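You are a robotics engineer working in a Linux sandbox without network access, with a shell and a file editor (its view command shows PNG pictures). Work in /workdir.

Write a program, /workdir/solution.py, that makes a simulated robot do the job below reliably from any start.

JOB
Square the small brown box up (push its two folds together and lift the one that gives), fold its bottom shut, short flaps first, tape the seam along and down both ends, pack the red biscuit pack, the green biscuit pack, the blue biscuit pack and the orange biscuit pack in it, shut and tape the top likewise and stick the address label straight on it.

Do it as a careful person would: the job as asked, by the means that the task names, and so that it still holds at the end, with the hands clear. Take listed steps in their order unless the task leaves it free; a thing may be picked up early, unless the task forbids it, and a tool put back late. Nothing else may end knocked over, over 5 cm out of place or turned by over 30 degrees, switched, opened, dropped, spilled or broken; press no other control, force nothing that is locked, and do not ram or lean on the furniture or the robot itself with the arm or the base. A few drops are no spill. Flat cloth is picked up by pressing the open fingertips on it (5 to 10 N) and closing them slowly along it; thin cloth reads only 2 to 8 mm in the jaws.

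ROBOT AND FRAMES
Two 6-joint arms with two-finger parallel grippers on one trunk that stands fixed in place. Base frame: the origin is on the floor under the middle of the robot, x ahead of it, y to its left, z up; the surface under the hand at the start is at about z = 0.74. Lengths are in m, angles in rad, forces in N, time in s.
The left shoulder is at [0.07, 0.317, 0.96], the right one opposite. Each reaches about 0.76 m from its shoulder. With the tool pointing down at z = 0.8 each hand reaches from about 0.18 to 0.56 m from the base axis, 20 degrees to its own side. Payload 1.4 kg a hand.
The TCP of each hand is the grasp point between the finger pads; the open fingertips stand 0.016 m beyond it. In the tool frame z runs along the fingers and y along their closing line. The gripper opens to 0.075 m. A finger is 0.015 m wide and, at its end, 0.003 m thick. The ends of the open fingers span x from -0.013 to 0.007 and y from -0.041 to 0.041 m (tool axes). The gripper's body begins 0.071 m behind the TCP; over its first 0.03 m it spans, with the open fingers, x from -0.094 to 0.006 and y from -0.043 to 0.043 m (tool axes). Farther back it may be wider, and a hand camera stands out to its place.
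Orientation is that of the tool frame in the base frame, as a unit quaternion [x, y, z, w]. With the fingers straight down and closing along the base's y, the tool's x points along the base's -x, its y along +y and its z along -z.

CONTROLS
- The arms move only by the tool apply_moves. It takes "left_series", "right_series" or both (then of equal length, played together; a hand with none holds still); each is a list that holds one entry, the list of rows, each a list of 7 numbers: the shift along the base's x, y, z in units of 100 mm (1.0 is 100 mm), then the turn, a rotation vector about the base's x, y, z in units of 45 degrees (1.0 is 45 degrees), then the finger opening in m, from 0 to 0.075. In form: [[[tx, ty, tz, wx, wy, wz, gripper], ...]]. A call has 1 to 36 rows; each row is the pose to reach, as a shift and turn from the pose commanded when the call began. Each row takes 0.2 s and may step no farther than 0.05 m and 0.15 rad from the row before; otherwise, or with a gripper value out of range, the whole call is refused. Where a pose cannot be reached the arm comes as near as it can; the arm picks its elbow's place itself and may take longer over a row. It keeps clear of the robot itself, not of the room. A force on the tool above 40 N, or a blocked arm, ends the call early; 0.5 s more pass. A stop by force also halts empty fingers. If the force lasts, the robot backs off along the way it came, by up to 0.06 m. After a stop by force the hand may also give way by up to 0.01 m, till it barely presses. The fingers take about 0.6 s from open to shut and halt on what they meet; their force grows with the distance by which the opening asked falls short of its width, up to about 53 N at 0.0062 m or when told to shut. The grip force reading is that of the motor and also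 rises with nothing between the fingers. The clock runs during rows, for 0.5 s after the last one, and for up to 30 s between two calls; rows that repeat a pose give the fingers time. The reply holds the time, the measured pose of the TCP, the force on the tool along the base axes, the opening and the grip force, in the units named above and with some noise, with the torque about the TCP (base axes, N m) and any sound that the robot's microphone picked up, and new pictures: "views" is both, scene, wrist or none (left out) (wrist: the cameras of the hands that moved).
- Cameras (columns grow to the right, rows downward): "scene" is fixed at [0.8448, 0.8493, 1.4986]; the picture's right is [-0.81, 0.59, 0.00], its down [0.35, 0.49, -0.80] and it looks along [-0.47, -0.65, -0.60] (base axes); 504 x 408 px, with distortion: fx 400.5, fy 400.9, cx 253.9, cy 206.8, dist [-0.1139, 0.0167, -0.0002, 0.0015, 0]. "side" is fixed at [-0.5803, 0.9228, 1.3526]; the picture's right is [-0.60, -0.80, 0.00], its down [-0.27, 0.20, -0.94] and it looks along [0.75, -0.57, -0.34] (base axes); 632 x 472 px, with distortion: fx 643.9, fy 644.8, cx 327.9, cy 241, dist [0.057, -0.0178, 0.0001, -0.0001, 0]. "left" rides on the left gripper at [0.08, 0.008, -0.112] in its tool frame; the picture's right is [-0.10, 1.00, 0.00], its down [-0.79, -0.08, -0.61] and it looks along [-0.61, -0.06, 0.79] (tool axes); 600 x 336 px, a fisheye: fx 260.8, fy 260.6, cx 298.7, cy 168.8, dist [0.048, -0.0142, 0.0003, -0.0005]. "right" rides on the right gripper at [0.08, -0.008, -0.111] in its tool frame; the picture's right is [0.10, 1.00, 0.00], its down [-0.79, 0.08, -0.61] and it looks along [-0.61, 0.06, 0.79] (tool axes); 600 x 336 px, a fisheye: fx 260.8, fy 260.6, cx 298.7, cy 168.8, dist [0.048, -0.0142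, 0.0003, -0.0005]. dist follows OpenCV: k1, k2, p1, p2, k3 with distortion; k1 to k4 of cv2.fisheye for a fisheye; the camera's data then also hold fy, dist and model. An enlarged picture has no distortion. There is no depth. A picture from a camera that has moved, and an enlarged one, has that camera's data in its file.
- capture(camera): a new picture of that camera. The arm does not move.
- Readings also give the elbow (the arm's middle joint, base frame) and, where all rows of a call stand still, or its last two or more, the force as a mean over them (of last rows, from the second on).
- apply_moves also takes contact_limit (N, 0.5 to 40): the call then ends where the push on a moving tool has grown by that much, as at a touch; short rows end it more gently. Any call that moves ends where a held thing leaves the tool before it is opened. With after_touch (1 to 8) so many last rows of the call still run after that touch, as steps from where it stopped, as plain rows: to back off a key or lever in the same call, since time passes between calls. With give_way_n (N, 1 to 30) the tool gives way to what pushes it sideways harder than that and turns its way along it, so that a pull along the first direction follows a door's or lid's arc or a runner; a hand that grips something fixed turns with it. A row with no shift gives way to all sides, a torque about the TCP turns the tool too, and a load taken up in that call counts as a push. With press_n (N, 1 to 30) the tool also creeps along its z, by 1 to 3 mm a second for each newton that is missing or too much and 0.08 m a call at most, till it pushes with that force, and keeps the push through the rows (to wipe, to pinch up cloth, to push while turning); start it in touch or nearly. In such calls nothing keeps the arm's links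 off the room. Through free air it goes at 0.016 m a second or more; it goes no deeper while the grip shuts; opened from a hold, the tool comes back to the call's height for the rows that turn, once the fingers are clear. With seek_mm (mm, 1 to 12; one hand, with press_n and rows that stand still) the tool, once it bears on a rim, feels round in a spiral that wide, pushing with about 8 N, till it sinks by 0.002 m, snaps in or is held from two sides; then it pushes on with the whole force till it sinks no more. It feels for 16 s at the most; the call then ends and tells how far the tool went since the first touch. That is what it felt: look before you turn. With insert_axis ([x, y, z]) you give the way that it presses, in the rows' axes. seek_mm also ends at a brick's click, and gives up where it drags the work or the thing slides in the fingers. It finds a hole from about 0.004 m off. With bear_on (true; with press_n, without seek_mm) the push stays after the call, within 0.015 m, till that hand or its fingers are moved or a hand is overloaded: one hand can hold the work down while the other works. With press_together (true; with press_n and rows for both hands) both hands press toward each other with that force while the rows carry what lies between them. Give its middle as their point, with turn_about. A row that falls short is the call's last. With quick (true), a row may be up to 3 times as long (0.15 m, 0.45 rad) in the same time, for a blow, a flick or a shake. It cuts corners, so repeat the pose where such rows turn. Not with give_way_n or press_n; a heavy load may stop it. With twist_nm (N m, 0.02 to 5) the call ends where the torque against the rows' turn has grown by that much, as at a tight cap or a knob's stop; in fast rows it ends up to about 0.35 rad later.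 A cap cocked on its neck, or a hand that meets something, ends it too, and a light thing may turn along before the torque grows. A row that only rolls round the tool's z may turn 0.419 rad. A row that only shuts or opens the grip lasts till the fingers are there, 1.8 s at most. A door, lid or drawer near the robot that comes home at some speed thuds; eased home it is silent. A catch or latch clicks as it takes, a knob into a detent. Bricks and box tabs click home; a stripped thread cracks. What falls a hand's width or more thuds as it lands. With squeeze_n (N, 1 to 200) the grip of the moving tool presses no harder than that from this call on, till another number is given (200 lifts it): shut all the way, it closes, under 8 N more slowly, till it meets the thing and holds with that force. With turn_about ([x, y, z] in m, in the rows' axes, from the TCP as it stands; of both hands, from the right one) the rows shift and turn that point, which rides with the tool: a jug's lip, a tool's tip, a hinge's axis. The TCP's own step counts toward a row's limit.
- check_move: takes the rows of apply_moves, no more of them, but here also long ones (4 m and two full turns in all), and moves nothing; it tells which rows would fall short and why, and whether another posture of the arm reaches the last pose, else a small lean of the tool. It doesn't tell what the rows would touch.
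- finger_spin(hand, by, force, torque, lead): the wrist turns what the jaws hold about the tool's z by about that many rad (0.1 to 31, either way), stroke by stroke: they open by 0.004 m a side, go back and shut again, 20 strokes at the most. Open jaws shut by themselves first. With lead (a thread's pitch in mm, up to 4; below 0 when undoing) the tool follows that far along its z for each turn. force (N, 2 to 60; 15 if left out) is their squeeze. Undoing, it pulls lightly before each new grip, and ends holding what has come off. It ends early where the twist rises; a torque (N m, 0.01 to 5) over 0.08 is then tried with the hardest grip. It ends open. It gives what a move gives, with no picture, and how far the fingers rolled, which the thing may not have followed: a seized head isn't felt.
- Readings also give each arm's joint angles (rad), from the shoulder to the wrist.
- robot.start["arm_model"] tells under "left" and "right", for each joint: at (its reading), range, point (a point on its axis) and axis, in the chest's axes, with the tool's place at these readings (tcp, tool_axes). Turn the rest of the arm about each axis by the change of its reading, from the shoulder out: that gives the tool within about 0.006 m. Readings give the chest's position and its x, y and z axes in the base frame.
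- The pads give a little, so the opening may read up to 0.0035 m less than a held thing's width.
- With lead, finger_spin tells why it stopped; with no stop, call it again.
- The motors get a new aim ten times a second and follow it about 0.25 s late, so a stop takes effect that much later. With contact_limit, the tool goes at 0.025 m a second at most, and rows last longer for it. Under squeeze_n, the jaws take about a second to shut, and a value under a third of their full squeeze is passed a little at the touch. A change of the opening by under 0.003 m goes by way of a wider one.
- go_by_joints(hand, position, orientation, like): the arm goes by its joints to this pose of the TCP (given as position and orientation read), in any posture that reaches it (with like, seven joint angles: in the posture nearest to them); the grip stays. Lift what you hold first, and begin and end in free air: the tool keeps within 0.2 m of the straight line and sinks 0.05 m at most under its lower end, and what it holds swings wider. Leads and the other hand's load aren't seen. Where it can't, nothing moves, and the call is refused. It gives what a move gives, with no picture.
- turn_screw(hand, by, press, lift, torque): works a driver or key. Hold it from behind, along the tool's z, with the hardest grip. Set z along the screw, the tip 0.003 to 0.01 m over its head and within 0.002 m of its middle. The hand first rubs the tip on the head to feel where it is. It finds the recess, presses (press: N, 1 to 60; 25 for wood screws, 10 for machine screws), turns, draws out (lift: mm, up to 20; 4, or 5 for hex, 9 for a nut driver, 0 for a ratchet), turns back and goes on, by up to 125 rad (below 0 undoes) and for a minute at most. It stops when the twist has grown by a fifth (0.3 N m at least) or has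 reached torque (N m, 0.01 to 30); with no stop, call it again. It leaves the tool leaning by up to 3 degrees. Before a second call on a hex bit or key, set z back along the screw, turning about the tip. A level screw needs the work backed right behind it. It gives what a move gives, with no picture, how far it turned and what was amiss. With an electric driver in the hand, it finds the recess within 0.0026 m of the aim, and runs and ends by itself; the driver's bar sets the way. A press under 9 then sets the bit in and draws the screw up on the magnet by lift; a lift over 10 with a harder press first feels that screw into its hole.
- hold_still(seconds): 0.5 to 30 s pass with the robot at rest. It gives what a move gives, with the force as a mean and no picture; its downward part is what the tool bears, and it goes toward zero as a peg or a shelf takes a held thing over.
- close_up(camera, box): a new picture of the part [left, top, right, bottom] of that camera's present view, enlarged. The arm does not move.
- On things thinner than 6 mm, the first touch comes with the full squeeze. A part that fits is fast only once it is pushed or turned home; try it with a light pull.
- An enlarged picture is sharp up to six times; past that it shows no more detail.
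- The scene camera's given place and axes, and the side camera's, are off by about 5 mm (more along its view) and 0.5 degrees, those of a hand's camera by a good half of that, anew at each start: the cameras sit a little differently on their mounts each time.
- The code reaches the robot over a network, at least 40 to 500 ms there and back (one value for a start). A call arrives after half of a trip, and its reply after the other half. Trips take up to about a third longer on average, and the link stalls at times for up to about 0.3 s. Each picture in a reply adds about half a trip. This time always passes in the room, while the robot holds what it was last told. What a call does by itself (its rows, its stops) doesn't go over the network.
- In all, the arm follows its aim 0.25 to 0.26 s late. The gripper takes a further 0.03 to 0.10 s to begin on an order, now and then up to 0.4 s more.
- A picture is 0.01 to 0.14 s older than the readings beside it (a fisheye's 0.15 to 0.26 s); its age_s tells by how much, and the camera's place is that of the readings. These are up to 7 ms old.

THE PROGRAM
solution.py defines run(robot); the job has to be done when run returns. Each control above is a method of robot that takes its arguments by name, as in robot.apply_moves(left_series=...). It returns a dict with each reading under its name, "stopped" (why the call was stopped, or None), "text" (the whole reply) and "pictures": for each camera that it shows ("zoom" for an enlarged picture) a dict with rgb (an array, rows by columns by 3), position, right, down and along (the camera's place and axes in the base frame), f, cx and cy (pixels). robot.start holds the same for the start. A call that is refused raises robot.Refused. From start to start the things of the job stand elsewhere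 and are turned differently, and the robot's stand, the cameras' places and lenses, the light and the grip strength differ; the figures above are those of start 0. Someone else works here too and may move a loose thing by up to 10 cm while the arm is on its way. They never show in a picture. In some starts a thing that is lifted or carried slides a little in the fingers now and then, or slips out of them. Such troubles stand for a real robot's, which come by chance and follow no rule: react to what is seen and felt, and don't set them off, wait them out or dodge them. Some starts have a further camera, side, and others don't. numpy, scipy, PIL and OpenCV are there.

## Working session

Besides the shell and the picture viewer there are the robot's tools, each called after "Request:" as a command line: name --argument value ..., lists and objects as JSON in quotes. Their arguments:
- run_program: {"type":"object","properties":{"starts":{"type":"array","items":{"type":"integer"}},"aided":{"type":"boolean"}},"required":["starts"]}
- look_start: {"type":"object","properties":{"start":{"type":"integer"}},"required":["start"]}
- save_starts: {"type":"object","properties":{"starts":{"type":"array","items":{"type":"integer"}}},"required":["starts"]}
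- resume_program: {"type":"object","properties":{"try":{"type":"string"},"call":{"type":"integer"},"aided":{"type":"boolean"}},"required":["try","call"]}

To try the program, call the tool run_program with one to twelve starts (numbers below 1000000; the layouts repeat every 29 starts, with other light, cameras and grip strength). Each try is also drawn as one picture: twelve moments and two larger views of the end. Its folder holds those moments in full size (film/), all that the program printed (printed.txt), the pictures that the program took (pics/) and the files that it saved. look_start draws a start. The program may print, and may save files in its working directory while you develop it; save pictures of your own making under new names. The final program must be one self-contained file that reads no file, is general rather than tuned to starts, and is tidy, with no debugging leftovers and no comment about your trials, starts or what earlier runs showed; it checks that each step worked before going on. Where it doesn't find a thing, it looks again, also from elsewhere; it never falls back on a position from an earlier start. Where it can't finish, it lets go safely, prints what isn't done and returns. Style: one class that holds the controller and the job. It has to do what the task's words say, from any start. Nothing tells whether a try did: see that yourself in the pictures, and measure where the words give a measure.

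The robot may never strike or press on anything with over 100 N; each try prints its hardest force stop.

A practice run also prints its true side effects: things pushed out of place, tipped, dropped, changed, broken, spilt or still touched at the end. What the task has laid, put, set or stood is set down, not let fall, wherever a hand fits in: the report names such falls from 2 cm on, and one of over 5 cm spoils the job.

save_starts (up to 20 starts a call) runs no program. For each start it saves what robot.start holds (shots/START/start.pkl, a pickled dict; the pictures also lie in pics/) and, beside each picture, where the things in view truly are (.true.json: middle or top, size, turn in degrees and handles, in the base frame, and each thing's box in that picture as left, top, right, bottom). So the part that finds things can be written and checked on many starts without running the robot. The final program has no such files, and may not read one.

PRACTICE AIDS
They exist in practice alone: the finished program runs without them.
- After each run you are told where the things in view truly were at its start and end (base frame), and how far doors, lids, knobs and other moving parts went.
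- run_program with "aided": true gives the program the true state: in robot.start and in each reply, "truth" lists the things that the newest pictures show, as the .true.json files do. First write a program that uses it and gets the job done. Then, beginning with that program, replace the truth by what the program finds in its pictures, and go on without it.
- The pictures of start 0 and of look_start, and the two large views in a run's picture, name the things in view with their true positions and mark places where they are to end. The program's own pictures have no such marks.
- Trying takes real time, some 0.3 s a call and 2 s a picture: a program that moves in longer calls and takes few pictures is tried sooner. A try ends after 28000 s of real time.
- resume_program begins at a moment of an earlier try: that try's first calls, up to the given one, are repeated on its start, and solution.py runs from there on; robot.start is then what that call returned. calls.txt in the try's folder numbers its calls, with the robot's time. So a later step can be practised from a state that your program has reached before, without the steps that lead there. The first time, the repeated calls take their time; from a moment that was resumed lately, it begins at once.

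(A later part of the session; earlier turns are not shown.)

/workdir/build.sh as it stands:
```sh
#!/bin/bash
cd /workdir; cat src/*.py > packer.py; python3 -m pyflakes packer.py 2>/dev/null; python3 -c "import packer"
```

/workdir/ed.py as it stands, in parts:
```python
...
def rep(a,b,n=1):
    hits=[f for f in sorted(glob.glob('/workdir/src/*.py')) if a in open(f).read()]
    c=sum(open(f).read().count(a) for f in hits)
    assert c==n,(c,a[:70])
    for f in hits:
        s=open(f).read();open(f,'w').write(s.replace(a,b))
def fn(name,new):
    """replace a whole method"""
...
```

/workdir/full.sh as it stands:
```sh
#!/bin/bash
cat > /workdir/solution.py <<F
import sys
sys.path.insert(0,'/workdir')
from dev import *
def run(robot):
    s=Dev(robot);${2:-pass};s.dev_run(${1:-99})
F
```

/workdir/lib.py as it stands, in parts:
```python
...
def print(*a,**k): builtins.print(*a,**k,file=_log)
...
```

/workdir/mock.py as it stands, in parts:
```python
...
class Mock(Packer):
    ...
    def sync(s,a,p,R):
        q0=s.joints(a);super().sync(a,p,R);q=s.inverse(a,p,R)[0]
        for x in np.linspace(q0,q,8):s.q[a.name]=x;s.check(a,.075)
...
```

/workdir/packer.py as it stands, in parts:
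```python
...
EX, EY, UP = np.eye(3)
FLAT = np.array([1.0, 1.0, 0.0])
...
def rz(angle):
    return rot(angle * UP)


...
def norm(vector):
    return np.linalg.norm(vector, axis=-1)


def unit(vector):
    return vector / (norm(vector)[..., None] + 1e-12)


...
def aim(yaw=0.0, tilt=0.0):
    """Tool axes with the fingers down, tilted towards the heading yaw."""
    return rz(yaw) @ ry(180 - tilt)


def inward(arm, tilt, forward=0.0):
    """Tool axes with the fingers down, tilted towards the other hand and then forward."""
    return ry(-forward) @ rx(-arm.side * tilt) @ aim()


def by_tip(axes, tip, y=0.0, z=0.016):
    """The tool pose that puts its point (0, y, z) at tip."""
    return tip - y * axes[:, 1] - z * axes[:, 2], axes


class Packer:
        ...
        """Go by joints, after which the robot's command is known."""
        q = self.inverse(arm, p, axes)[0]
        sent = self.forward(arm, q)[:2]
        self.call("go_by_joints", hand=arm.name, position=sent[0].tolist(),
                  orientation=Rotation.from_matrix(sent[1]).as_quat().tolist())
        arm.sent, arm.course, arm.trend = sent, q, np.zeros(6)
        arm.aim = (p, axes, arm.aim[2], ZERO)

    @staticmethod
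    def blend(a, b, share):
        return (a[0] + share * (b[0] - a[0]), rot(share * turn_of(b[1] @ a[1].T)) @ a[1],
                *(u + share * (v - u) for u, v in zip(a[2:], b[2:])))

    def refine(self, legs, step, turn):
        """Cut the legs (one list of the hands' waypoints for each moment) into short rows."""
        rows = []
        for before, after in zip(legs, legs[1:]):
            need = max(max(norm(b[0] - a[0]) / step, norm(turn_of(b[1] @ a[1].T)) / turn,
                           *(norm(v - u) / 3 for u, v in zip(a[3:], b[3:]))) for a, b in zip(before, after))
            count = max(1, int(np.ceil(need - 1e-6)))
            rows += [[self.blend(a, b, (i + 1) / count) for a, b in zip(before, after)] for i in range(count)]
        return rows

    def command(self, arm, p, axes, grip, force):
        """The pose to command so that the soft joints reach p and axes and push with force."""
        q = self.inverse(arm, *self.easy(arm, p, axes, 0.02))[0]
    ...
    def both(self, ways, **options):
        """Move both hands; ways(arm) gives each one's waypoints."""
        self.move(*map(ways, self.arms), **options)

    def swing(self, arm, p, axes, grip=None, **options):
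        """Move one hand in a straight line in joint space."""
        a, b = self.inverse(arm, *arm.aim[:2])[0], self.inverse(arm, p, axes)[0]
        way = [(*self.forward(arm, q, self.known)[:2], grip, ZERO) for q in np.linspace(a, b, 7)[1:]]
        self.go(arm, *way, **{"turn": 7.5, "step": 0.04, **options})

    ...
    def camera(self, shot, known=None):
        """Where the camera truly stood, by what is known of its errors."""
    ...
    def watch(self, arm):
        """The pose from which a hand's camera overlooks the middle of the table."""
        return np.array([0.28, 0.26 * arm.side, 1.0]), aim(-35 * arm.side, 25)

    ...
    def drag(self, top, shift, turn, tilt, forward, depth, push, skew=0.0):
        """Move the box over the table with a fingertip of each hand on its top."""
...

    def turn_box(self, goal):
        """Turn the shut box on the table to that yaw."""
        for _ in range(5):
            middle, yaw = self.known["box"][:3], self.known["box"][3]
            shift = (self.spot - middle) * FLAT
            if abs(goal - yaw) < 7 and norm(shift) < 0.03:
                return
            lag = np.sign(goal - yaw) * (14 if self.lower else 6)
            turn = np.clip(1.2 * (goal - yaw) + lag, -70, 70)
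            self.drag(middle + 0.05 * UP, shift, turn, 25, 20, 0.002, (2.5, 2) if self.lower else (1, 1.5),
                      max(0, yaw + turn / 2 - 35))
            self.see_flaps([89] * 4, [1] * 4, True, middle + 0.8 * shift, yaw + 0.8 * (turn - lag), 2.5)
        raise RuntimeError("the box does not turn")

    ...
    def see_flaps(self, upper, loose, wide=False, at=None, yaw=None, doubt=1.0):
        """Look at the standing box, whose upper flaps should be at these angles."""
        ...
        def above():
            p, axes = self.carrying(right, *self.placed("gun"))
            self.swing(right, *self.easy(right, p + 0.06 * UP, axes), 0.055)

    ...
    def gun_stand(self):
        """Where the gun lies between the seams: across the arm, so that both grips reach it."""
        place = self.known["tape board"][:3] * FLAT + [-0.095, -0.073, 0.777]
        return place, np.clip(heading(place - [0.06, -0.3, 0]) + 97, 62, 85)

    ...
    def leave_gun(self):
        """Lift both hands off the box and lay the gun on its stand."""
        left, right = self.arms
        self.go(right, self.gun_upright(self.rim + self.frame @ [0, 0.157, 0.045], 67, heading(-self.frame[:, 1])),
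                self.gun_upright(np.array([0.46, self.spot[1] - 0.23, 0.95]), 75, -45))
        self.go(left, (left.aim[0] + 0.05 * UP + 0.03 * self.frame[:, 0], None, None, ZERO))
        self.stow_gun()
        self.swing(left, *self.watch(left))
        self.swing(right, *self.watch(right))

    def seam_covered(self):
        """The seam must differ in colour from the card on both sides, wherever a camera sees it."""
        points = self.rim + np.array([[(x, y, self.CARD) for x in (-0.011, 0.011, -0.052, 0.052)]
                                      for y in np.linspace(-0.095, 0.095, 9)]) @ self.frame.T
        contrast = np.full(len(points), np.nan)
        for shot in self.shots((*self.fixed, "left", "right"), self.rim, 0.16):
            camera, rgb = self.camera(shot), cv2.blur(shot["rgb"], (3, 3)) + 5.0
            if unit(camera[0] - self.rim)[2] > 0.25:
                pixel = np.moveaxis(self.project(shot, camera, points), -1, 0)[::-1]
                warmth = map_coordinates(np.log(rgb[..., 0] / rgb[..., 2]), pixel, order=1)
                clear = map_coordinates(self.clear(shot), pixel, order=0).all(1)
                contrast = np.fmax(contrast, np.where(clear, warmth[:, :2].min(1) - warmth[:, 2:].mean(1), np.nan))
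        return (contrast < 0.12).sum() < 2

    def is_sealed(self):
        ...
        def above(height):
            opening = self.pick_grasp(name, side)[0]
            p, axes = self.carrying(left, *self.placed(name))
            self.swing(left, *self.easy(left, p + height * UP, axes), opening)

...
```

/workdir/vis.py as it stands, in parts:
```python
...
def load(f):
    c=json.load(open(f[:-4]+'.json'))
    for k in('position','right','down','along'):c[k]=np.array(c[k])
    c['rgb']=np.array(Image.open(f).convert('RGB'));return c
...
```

Request:
run_program --starts '[8]'

```text
start 8: the program ran to its end; ended at 1383 s after 765 calls; force stops 0; side effects: none; picture: runs/064_start8/film.png
truly, at the start (base frame, m): small brown box middle [0.526, 0.084, 0.742], turned -96.0 degrees; red biscuit pack middle [0.442, 0.579, 0.767], turned -62.0 degrees; small brown box inside top [0.484, 0.088, 0.818], turned -96.0 degrees; green biscuit pack middle [0.361, 0.528, 0.767], turned -59.0 degrees; blue biscuit pack middle [0.519, 0.458, 0.767], turned -56.0 degrees; orange biscuit pack middle [0.439, 0.406, 0.767], turned -53.0 degrees; address label middle [0.523, -0.432, 0.823], turned -89.0 degrees; tape board middle [0.477, -0.353, 0.744], turned -89.0 degrees; red tape gun middle [0.475, -0.271, 0.777], turned 6.0 degrees; label feeder middle [0.549, -0.432, 0.785], turned -89.0 degrees; pack board middle [0.44, 0.493, 0.744], turned -147.0 degrees; small brown box right bottom flap middle [0.424, -0.092, 0.744], turned to -0.0 degrees (shut 90.0, open 0.0); small brown box back bottom flap middle [0.424, -0.056, 0.751], turned to 0.0 degrees (shut 90.0, open 0.0); small brown box right wall middle [0.506, -0.101, 0.744], turned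 to 2.0 degrees (shut 90.0, open 0.0); small brown box back wall middle [0.51, -0.065, 0.751], turned to 178.0 degrees (shut 90.0, open 0.0)
truly, at the end (base frame, m): small brown box middle [0.447, 0.09, 0.79], turned -15.0 degrees; red biscuit pack middle [0.383, 0.071, 0.766], turned -9.0 degrees; small brown box inside top [0.427, 0.016, 0.748], turned -15.0 degrees; green biscuit pack middle [0.494, 0.037, 0.766], turned -21.0 degrees; blue biscuit pack middle [0.374, 0.008, 0.766], turned -15.0 degrees; orange biscuit pack middle [0.474, -0.028, 0.766], turned -17.0 degrees; address label middle [0.524, -0.432, 0.823], turned -89.0 degrees; small brown box left top flap middle [0.357, 0.035, 0.834], turned to 89.8 degrees (shut 90.0, open 0.0); small brown box left wall middle [0.32, 0.045, 0.79], turned to 89.1 degrees (shut 90.0, open 0.0); small brown box front top flap middle [0.437, 0.053, 0.838], turned to 90.1 degrees (shut 90.0, open 0.0); red tape gun middle [0.481, -0.274, 0.777], turned 4.0 degrees; small brown box back wall middle [0.41, -0.059, 0.79], turned to 90.9 degrees (shut 90.0, open 0.0); small brown box back top flap middle [0.42, -0.022, 0.838], turned to 89.8 degrees (shut 90.0, open 0.0); tape board middle [0.477, -0.353, 0.744], turned -89.0 degrees; small brown box left bottom flap middle [0.357, 0.035, 0.745], turned to 89.7 degrees (shut 90.0, open 0.0); small brown box front bottom flap middle [0.437, 0.053, 0.742], turned to 90.0 degrees (shut 90.0, open 0.0)
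truly, parts that move: small brown box right bottom flap turns from 90 (shut) to 0 (open) degrees: -0 at the start, -0 to 118.2 on the way, 89.7 at the end; small brown box back bottom flap turns from 90 (shut) to 0 (open) degrees: 0 at the start, -0.8 to 90.3 on the way, 90 at the end; small brown box right wall turns from 90 (shut) to 0 (open) degrees: 2 at the start, 2 to 95.6 on the way, 89.1 at the end; small brown box back wall turns from 90 (shut) to 0 (open) degrees: 178 at the start, 84.4 to 178 on the way, 90.9 at the end; small brown box left bottom flap turns from 90 (shut) to 0 (open) degrees: 0 at the start, 0 to 117.6 on the way, 89.7 at the end; small brown box front bottom flap turns from 90 (shut) to 0 (open) degrees: 0 at the start, -0.3 to 90.3 on the way, 90 at the end; small brown box left wall turns from 90 (shut) to 0 (open) degrees: 2 at the start, 2 to 95.6 on the way, 89.1 at the end; small brown box left top flap turns from 90 (shut) to 0 (open) degrees: 0 at the start, 0 to 115.8 on the way, 89.8 at the end
Trouble: the tape does not run from end to end
Trouble: the box does not turn
Trouble: the box does not turn
Trouble: the box does not turn
Trouble: the box does not turn
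Not done: turn the box for the label; stick the label on; press the label on
```

View /workdir/runs/064_start8/film.png

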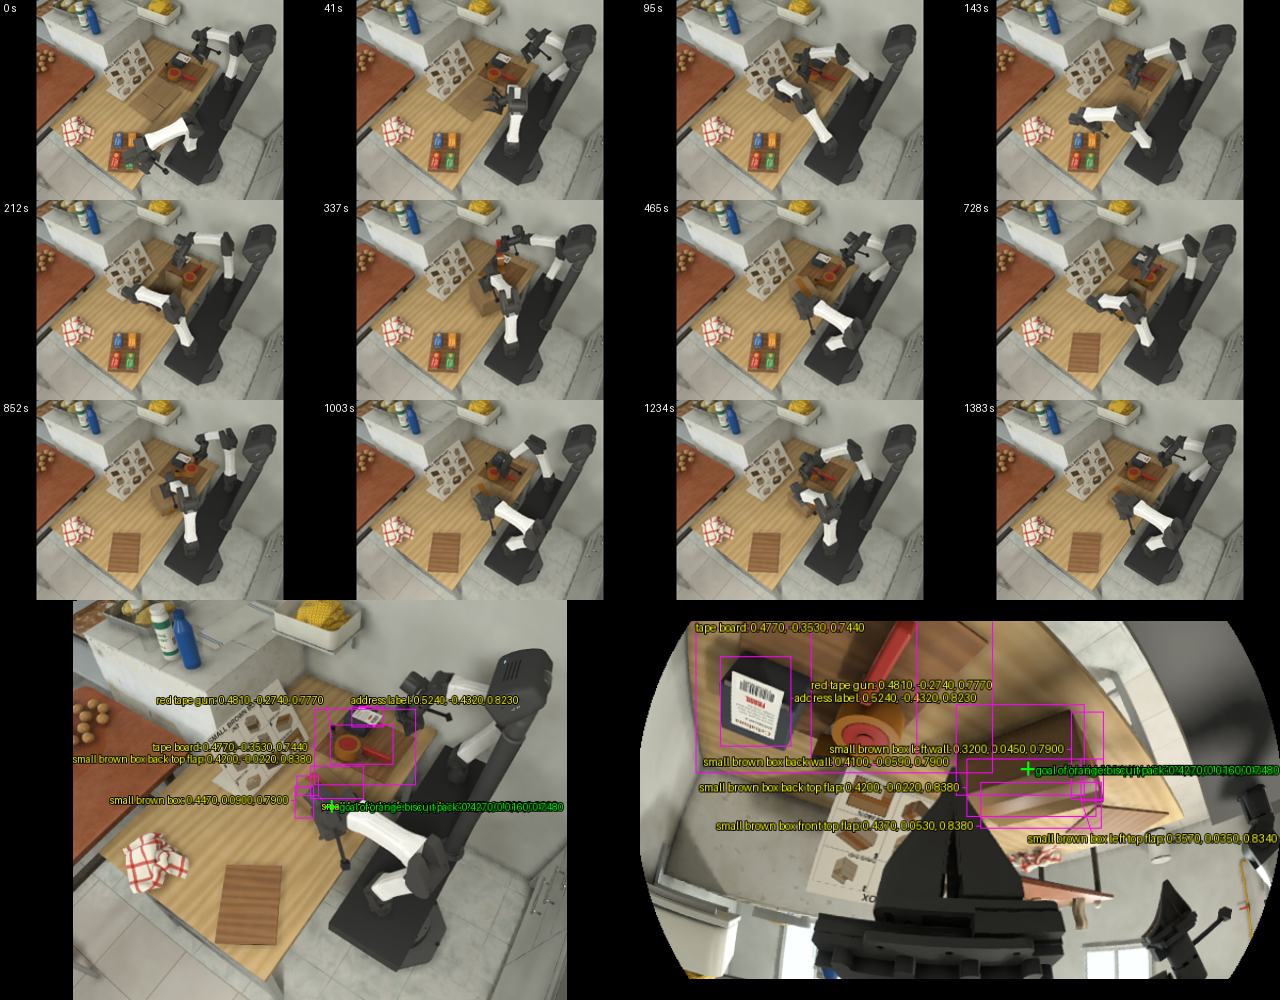

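```bash
cd /workdir && ls runs/064_start8 runs/064_start8/film | head -40; head -c 1500 runs/064_start8/calls.txt; echo; ls runs/064_start8/pics | wc -l; cat runs/064_start8/printed.txt
```

```text
runs/064_start8:
calls.txt
film
film.png
pics
printed.txt
solution.py

runs/064_start8/film:
00_0s.png
01_41s.png
02_95s.png
03_143s.png
04_212s.png
05_337s.png
06_465s.png
07_728s.png
08_852s.png
09_1003s.png
10_1234s.png
11_1383s.png
1 1.2 s go_by_joints
2 2.5 s go_by_joints
3 3.7 s hold_still
4 3.9 s close_up
5 7.5 s hold_still
6 7.8 s close_up
7 12.8 s hold_still
8 13.1 s close_up
9 20.8 s apply_moves
10 22.1 s hold_still
11 22.3 s capture
12 26.3 s apply_moves
13 27.6 s hold_still
14 27.8 s capture
15 34.3 s apply_moves
16 35.6 s apply_moves
17 36.9 s hold_still
18 37.1 s capture
19 40.8 s apply_moves
20 42.0 s hold_still
21 42.2 s capture
22 47.9 s apply_moves
23 49.1 s apply_moves
24 50.3 s hold_still
25 50.6 s capture
26 54.6 s apply_moves
27 56.6 s apply_moves
28 57.8 s hold_still
29 58.1 s capture
30 62.1 s apply_moves
31 63.4 s hold_still
32 63.6 s capture
33 69.9 s apply_moves
34 71.2 s apply_moves
35 72.5 s hold_still
36 72.7 s capture
37 76.3 s apply_moves
38 77.6 s hold_still
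39 77.8 s capture
40 83.4 s apply_moves
41 84.6 s apply_moves
42 85.8 s hold_still
43 86.0 s capture
44 90.0 s apply_moves
45 93.5 s apply_moves
46 94.8 s hold_still
47 95.0 s close_up
48 95.4 s capture
49 95.8 s capture
50 98.6 s apply_moves
51 100.2 s apply_moves
52 105.0 s apply_moves
53 106.3 s apply_moves
54 107.6 s apply_moves
55 108.9 s hold_still
56 109.2 s close_up
57 109.5 s capture
58 109.9 s capture
59 112.9 s apply_moves
60 115.4 s apply_moves
61 117.0 s apply_moves
62 118.5 s apply_moves
63 120.2 s apply_moves
64 121.6 s apply_moves
65 122.8 s hold_still
66 123.1 s close_up
67 123.4 s capture
68 123.8 s capture
69 126.3 s apply_moves
70 127.5 s hold_still
71 127.8 s close_up
72 128.1 s capture
73 128.5 s ca
510
Trouble: the tape does not run from end to end
Trouble: the box does not turn
Trouble: the box does not turn
Trouble: the box does not turn
Trouble: the box does not turn
Not done: turn the box for the label; stick the label on; press the label on
```

```bash
cd /workdir && ls runs/064_start8/pics | grep png | awk 'NR>100' | tr '\n' ' ' | cut -c1-2600; echo; awk '{print $4}' runs/064_start8/calls.txt | cut -c1-2 | tr -d '\n' | sed 's/ap/./g;s/ho/ /g;s/ca/c/g;s/cl/Z/g;s/go/G/g' | fold -w 200; cat mont.py
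```

```text
332_left.png 333_right.png 340_zoom.png 341_left.png 343_right.png 347_left.png 350_left.png 357_zoom.png 358_right.png 361_left.png 368_zoom.png 369_left.png 372_left.png 375_left.png 383_zoom.png 384_right.png 386_left.png 393_zoom.png 394_left.png 397_left.png 400_left.png 408_zoom.png 409_right.png 411_left.png 418_zoom.png 419_left.png 422_left.png 426_left.png 433_zoom.png 434_right.png 436_left.png 443_zoom.png 444_left.png 448_zoom.png 449_left.png 450_right.png 456_zoom.png 457_left.png 458_right.png 464_zoom.png 465_left.png 466_right.png 470_zoom.png 471_left.png 472_right.png 480_zoom.png 481_left.png 482_right.png 485_zoom.png 486_left.png 487_right.png 495_zoom.png 496_left.png 497_right.png 503_zoom.png 504_left.png 505_right.png 509_zoom.png 510_right.png 516_right.png 517_zoom.png 521_right.png 522_zoom.png 525_left.png 526_right.png 527_zoom.png 572_right.png 573_zoom.png 579_zoom.png 580_right.png 584_zoom.png 585_left.png 586_right.png 588_zoom.png 589_zoom.png 590_left.png 591_right.png 594_zoom.png 595_right.png 601_right.png 602_zoom.png 609_zoom.png 610_right.png 616_zoom.png 617_left.png 618_right.png 624_zoom.png 625_left.png 626_right.png 632_zoom.png 633_left.png 634_right.png 640_zoom.png 641_left.png 642_right.png 649_zoom.png 650_left.png 651_right.png 660_zoom.png 661_zoom.png 662_left.png 663_right.png 670_zoom.png 671_left.png 672_right.png 678_zoom.png 679_left.png 680_right.png 686_zoom.png 687_left.png 688_right.png 694_zoom.png 695_left.png 696_right.png 702_zoom.png 703_left.png 704_right.png 714_zoom.png 715_zoom.png 716_left.png 717_right.png 723_zoom.png 724_left.png 725_right.png 731_zoom.png 732_left.png 733_right.png 740_zoom.png 741_left.png 742_right.png 748_zoom.png 749_left.png 750_right.png 756_zoom.png 757_left.png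 758_right.png 767_zoom.png 768_zoom.png 769_left.png 770_right.png 777_zoom.png 778_left.png 779_right.png 785_zoom.png 786_left.png 787_right.png 793_zoom.png 794_left.png 795_right.png 801_zoom.png 802_left.png 803_right.png 809_zoom.png 810_left.png 811_right.png 

GG Z Z Z. c. c.. c. c.. c.. c. c.. c. c.. c.. Zcc..... Zcc...... Zcc. Zcc...... Zcc. Zcc..... Zcc. Zc.... cZ.... Zc. Zcc.... Zcc.... Zcc...... Zcc..... Zcc.... Zcc.. Zc... cZ.. cZ. ccZ................
.......................... cZ.... Zc.. Zcc ZZcc ...G.G ZZcc ZZcc.... Zcc. Zcc..... Zcc. Zcc..... Zcc.. c. c..... Zc c..... Zc. c. c..... Zc c..... Zc. c. c..... Zc c..... Zc. c. c..... Zc c..... Zc. Z
cc.... Zcc.... Zcc. Zcc...... Zcc. Zcc..... Zcc.... Zcc.. Zc... cZ.. cZ. ccZ......................................... cZ.... Zc.. Zcc ZZcc. Zc.... cZ.... Zc.... Zcc.... Zcc.... Zcc.... Zcc.... Zcc ...
G.G ZZcc.... Zcc.... Zcc.... Zcc.... Zcc.... Zcc ...G.G ZZcc.... Zcc.... Zcc.... Zcc.... Zcc.... Zcc ...G.G ZZcc.... Zcc.... Zcc.... Zcc.... Zcc.... Zcc ...G.G...G.Gimport sys
from PIL import Image, ImageDraw
def mont(files,out,cols=3,w=None,label=True):
    ims=[Image.open(f).convert('RGB') for f in files]
    if w: ims=[i.resize((w,int(i.height*w/i.width)),Image.LANCZOS) for i in ims]
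    W=max(i.width for i in ims);H=max(i.height for i in ims)
    rows=(len(ims)+cols-1)//cols
    M=Image.new('RGB',(W*min(cols,len(ims)),H*rows))
    for k,i in enumerate(ims):
        if label: ImageDraw.Draw(i).text((3,3),files[k].split('/')[-1][:-4],fill=(255,255,0))
        M.paste(i,((k%cols)*W,(k//cols)*H))
    M.save(out)
if __name__=='__main__':
    mont(sys.argv[4:],sys.argv[1],int(sys.argv[2]),int(sys.argv[3]) or None)
```

```bash
cd /workdir && ls runs/064_start8/pics | grep png | awk 'NR>68 && NR<92' | tr '\n' ' '; sed -n 240,275p runs/064_start8/calls.txt | awk '{printf "%s:%s ",$1,substr($4,1,3)}'
```

```text
216_left.png 217_right.png 218_zoom.png 266_right.png 267_zoom.png 273_zoom.png 275_right.png 279_zoom.png 280_left.png 281_right.png 283_zoom.png 284_zoom.png 285_left.png 286_right.png 296_zoom.png 297_zoom.png 298_left.png 299_right.png 302_zoom.png 303_zoom.png 304_left.png 305_right.png 311_zoom.png 240:clo 241:cap 242:cap 243:hol 244:clo 245:clo 246:cap 247:cap 248:hol 249:app 250:app 251:app 252:go_ 253:app 254:go_ 255:hol 256:clo 257:clo 258:cap 259:cap 260:hol 261:clo 262:clo 263:cap 264:cap 265:app 266:app 267:app 268:app 269:hol 270:clo 271:cap 272:cap 273:app 274:hol 275:clo 
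```

```bash
cd /workdir && P=runs/064_start8/pics; python3 mont.py pics/a.png 4 380 $P/283_zoom.png $P/284_zoom.png $P/285_left.png $P/286_right.png $P/302_zoom.png $P/303_zoom.png $P/304_left.png $P/305_right.png $P/588_zoom.png $P/589_zoom.png $P/632_zoom.png $P/634_right.png
```

```text
(no output)
```

View /workdir/pics/a.png

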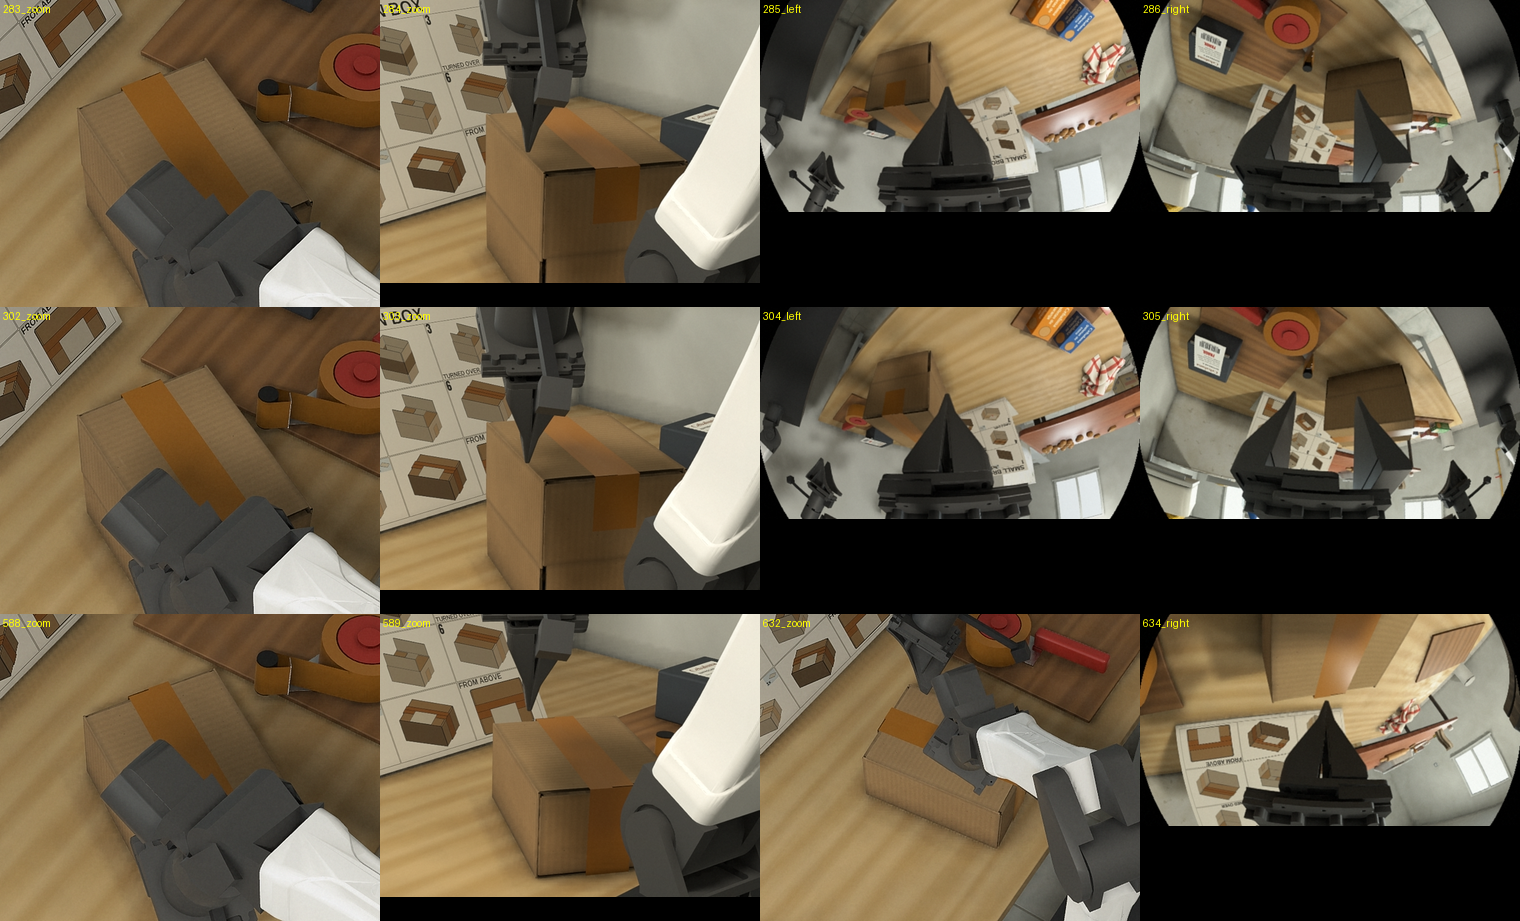

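```bash
cd /workdir && cat ed.py && cat > /tmp/e.py <<'E'
from ed import *
fn('turn_box','''    def swivel(self, middle, yaw, shift, turn):
        """Turn the filled box by pushing its long walls at opposite ends."""
        def way(arm, share, gap, up=0.0, force=0.0):
            frame = rz(yaw + share * turn)
            tip = middle + share * shift + arm.side * frame @ [0.081 + gap, 0.08 * np.sign(turn), 0] + (0.02 + up) * UP
            axes = rz((yaw + share * turn - 90) / 2) @ inward(arm, 32, 20)
            return *by_tip(axes, tip), 0, -force * arm.side * frame[:, 0]

        self.both(lambda arm: way(arm, 0, 0.02, 0.08))
        self.both(lambda arm: [way(arm, 0, 0.02), way(arm, 0, 0)], step=0.015)
        self.both(lambda arm: [way(arm, share, 0, 0, 1.5) for share in np.linspace(0, 1, 5)], step=0.008, hold=1)
        self.both(lambda arm: [way(arm, 1, 0.02), way(arm, 1, 0.02, 0.1)])

    def turn_box(self, goal):
        """Turn the shut box on the table to that yaw."""
        for _ in range(5):
            middle, yaw = self.known["box"][:3], self.known["box"][3]
            shift = (self.spot - middle) * FLAT
            if abs(goal - yaw) < 7 and norm(shift) < (0.06 if self.lower else 0.03):
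                return
            if self.lower:
                self.swivel(middle, yaw, shift, goal - yaw)
            else:
                turn = np.clip(1.2 * (goal - yaw) + 6 * np.sign(goal - yaw), -70, 70)
                self.drag(middle + 0.05 * UP, shift, turn, 25, 20, 0.002, (1, 1.5), max(0, yaw + turn / 2 - 35))
            self.see_flaps([89] * 4, [1] * 4, True, middle + 0.8 * shift, yaw + 0.85 * np.clip(goal - yaw, -60, 60), 2.5)
        raise RuntimeError("the box does not turn")
''')
rep('''        self.swing(left, *self.watch(left))
        self.swing(right, *self.watch(right))

    def seam_covered(self):
        """The seam must differ in colour from the card on both sides, wherever a camera sees it."""
''','''        self.swing(left, *self.watch(left))
        self.swing(right, *self.watch(right))

    def seam_covered(self):
        """The seam must differ in colour from the card on both sides, wherever a camera sees it from above."""
        self.swing(self.left, np.array([0.2, 0.45, 1.0]), aim(10, 15))
''')
rep('if unit(camera[0] - self.rim)[2] > 0.25:','if unit(camera[0] - self.rim)[2] > 0.45:')
rep('''        return (contrast < 0.12).sum() < 2
''','''        self.swing(self.left, *self.watch(self.left))
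        return (contrast < 0.12).sum() < 2
''')
rep('[-0.095, -0.073, 0.777]','[-0.095, -0.083, 0.777]')
E
python3 /tmp/e.py 2>&1 || PYTHONPATH=. python3 /tmp/e.py; ./build.sh; python3 - <<'E'
import pickle,glob,numpy as np
for f in sorted(glob.glob('/workdir/shots/*/start.pkl'),key=lambda x:int(x.split('/')[-2])):
    d=pickle.load(open(f,'rb'));P=d['pictures']
    o=[]
    for c in('scene','side'):
        if c in P:
            p=np.array(P[c]['position']);v=p-[.43,.03,.9];o.append(f'{c} {np.round(p,2)} el {v[2]/np.linalg.norm(v):.2f}')
    print(f.split('/')[-2],*o)
E
```

```text
import glob
def rep(a,b,n=1):
    hits=[f for f in sorted(glob.glob('/workdir/src/*.py')) if a in open(f).read()]
    c=sum(open(f).read().count(a) for f in hits)
    assert c==n,(c,a[:70])
    for f in hits:
        s=open(f).read();open(f,'w').write(s.replace(a,b))
def fn(name,new):
    """replace a whole method"""
    import re
    for f in sorted(glob.glob('/workdir/src/*.py')):
        s=open(f).read();m=re.search(r'^    def '+name+r'\(.*?(?=^    (?:def |@|# -----)|^\S|\Z)',s,re.S|re.M)
        if m:
            open(f,'w').write(s[:m.start()]+(new.strip('\n')+'\n\n' if new.strip() else '')+s[m.end():]);return
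    raise KeyError(name)
0 scene [0.84 0.85 1.5 ] el 0.55 side [-0.58  0.92  1.35] el 0.32
1 scene [0.96 1.01 1.69] el 0.58 side [-0.48  0.88  1.4 ] el 0.37
2 scene [0.09 0.88 1.92] el 0.74 side [0.12 0.96 1.18] el 0.27
3 scene [0.22 0.85 1.55] el 0.61 side [-0.23  1.68  1.27] el 0.20
4 scene [0.26 0.94 1.47] el 0.52 side [0.21 1.74 1.54] el 0.35
5 scene [0.78 0.55 1.67] el 0.77 side [-0.27  1.06  1.28] el 0.29
6 scene [0.24 0.86 1.58] el 0.62 side [-0.78  1.24  1.49] el 0.33
7 scene [0.25 0.71 1.7 ] el 0.75 side [0.18 1.04 1.19] el 0.27
8 scene [-0.02  0.76  2.05] el 0.80 side [-0.26  0.81  1.24] el 0.31
9 scene [0.31 0.59 1.77] el 0.84 side [0.13 1.32 1.16] el 0.19
10 scene [0.93 0.22 1.74] el 0.84 side [-0.23  0.76  1.26] el 0.34
11 scene [1.04 0.37 1.69] el 0.75 side [ 0.28 -0.2   1.94] el 0.97
```

```bash
cd /workdir && cat > /tmp/e.py <<'E'
from ed import *
fn('park','''    @staticmethod
    def aside(arm):
        """The pose in which a hand hides the least from the fixed cameras."""
        return ((np.array([0.09, 0.58, 0.99]), aim(86, 12)) if arm.side > 0 else
                (np.array([0.25, -0.33, 1.02]), aim(-8, 15)))

    def park(self):
        for arm in self.arms:
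            self.sync(arm, *self.aside(arm))
''')
rep('self.swing(self.left, np.array([0.2, 0.45, 1.0]), aim(10, 15))','self.swing(self.left, *self.aside(self.left))')
E
PYTHONPATH=. python3 /tmp/e.py; ./build.sh; (timeout 280 python3 mock.py 7 9 2 > /tmp/m1 2>&1 &  timeout 280 python3 mock.py 10 11 6 > /tmp/m2 2>&1; wait); cat /tmp/m1; echo; cat /tmp/m2; ./full.sh
```

```text
1 drag:862 r lean x1 2:-10
1 drag:863 r lean x1 2:-10
1 drag:864 r lean x1 2:-9
1 square:893 l red x1 2:4
1 square:899 l red x1 2:4
1 square:903 l red x1 2:4
1 square:915 l red x1 2:4
1 square:919 l red x1 2:4
7 tip:957 r gun x1 7:2
9 above:1381 l leaflet x1 2:-18
9 close_on:740 l leaflet x1 2:-34
9 close_on:742 l leaflet x1 2:-6
11 above:1381 l leaflet x1 2:-6
11 close_on:740 l leaflet x1 2:-1
11 close_on:742 l leaflet x1 2:-1

1 drag:862 r lean x2 6:-16 11:-13
1 drag:863 r lean x2 6:-16 11:-13
1 drag:864 r lean x2 6:-15 11:-12
1 come_to:695 r lean x1 6:-4
```

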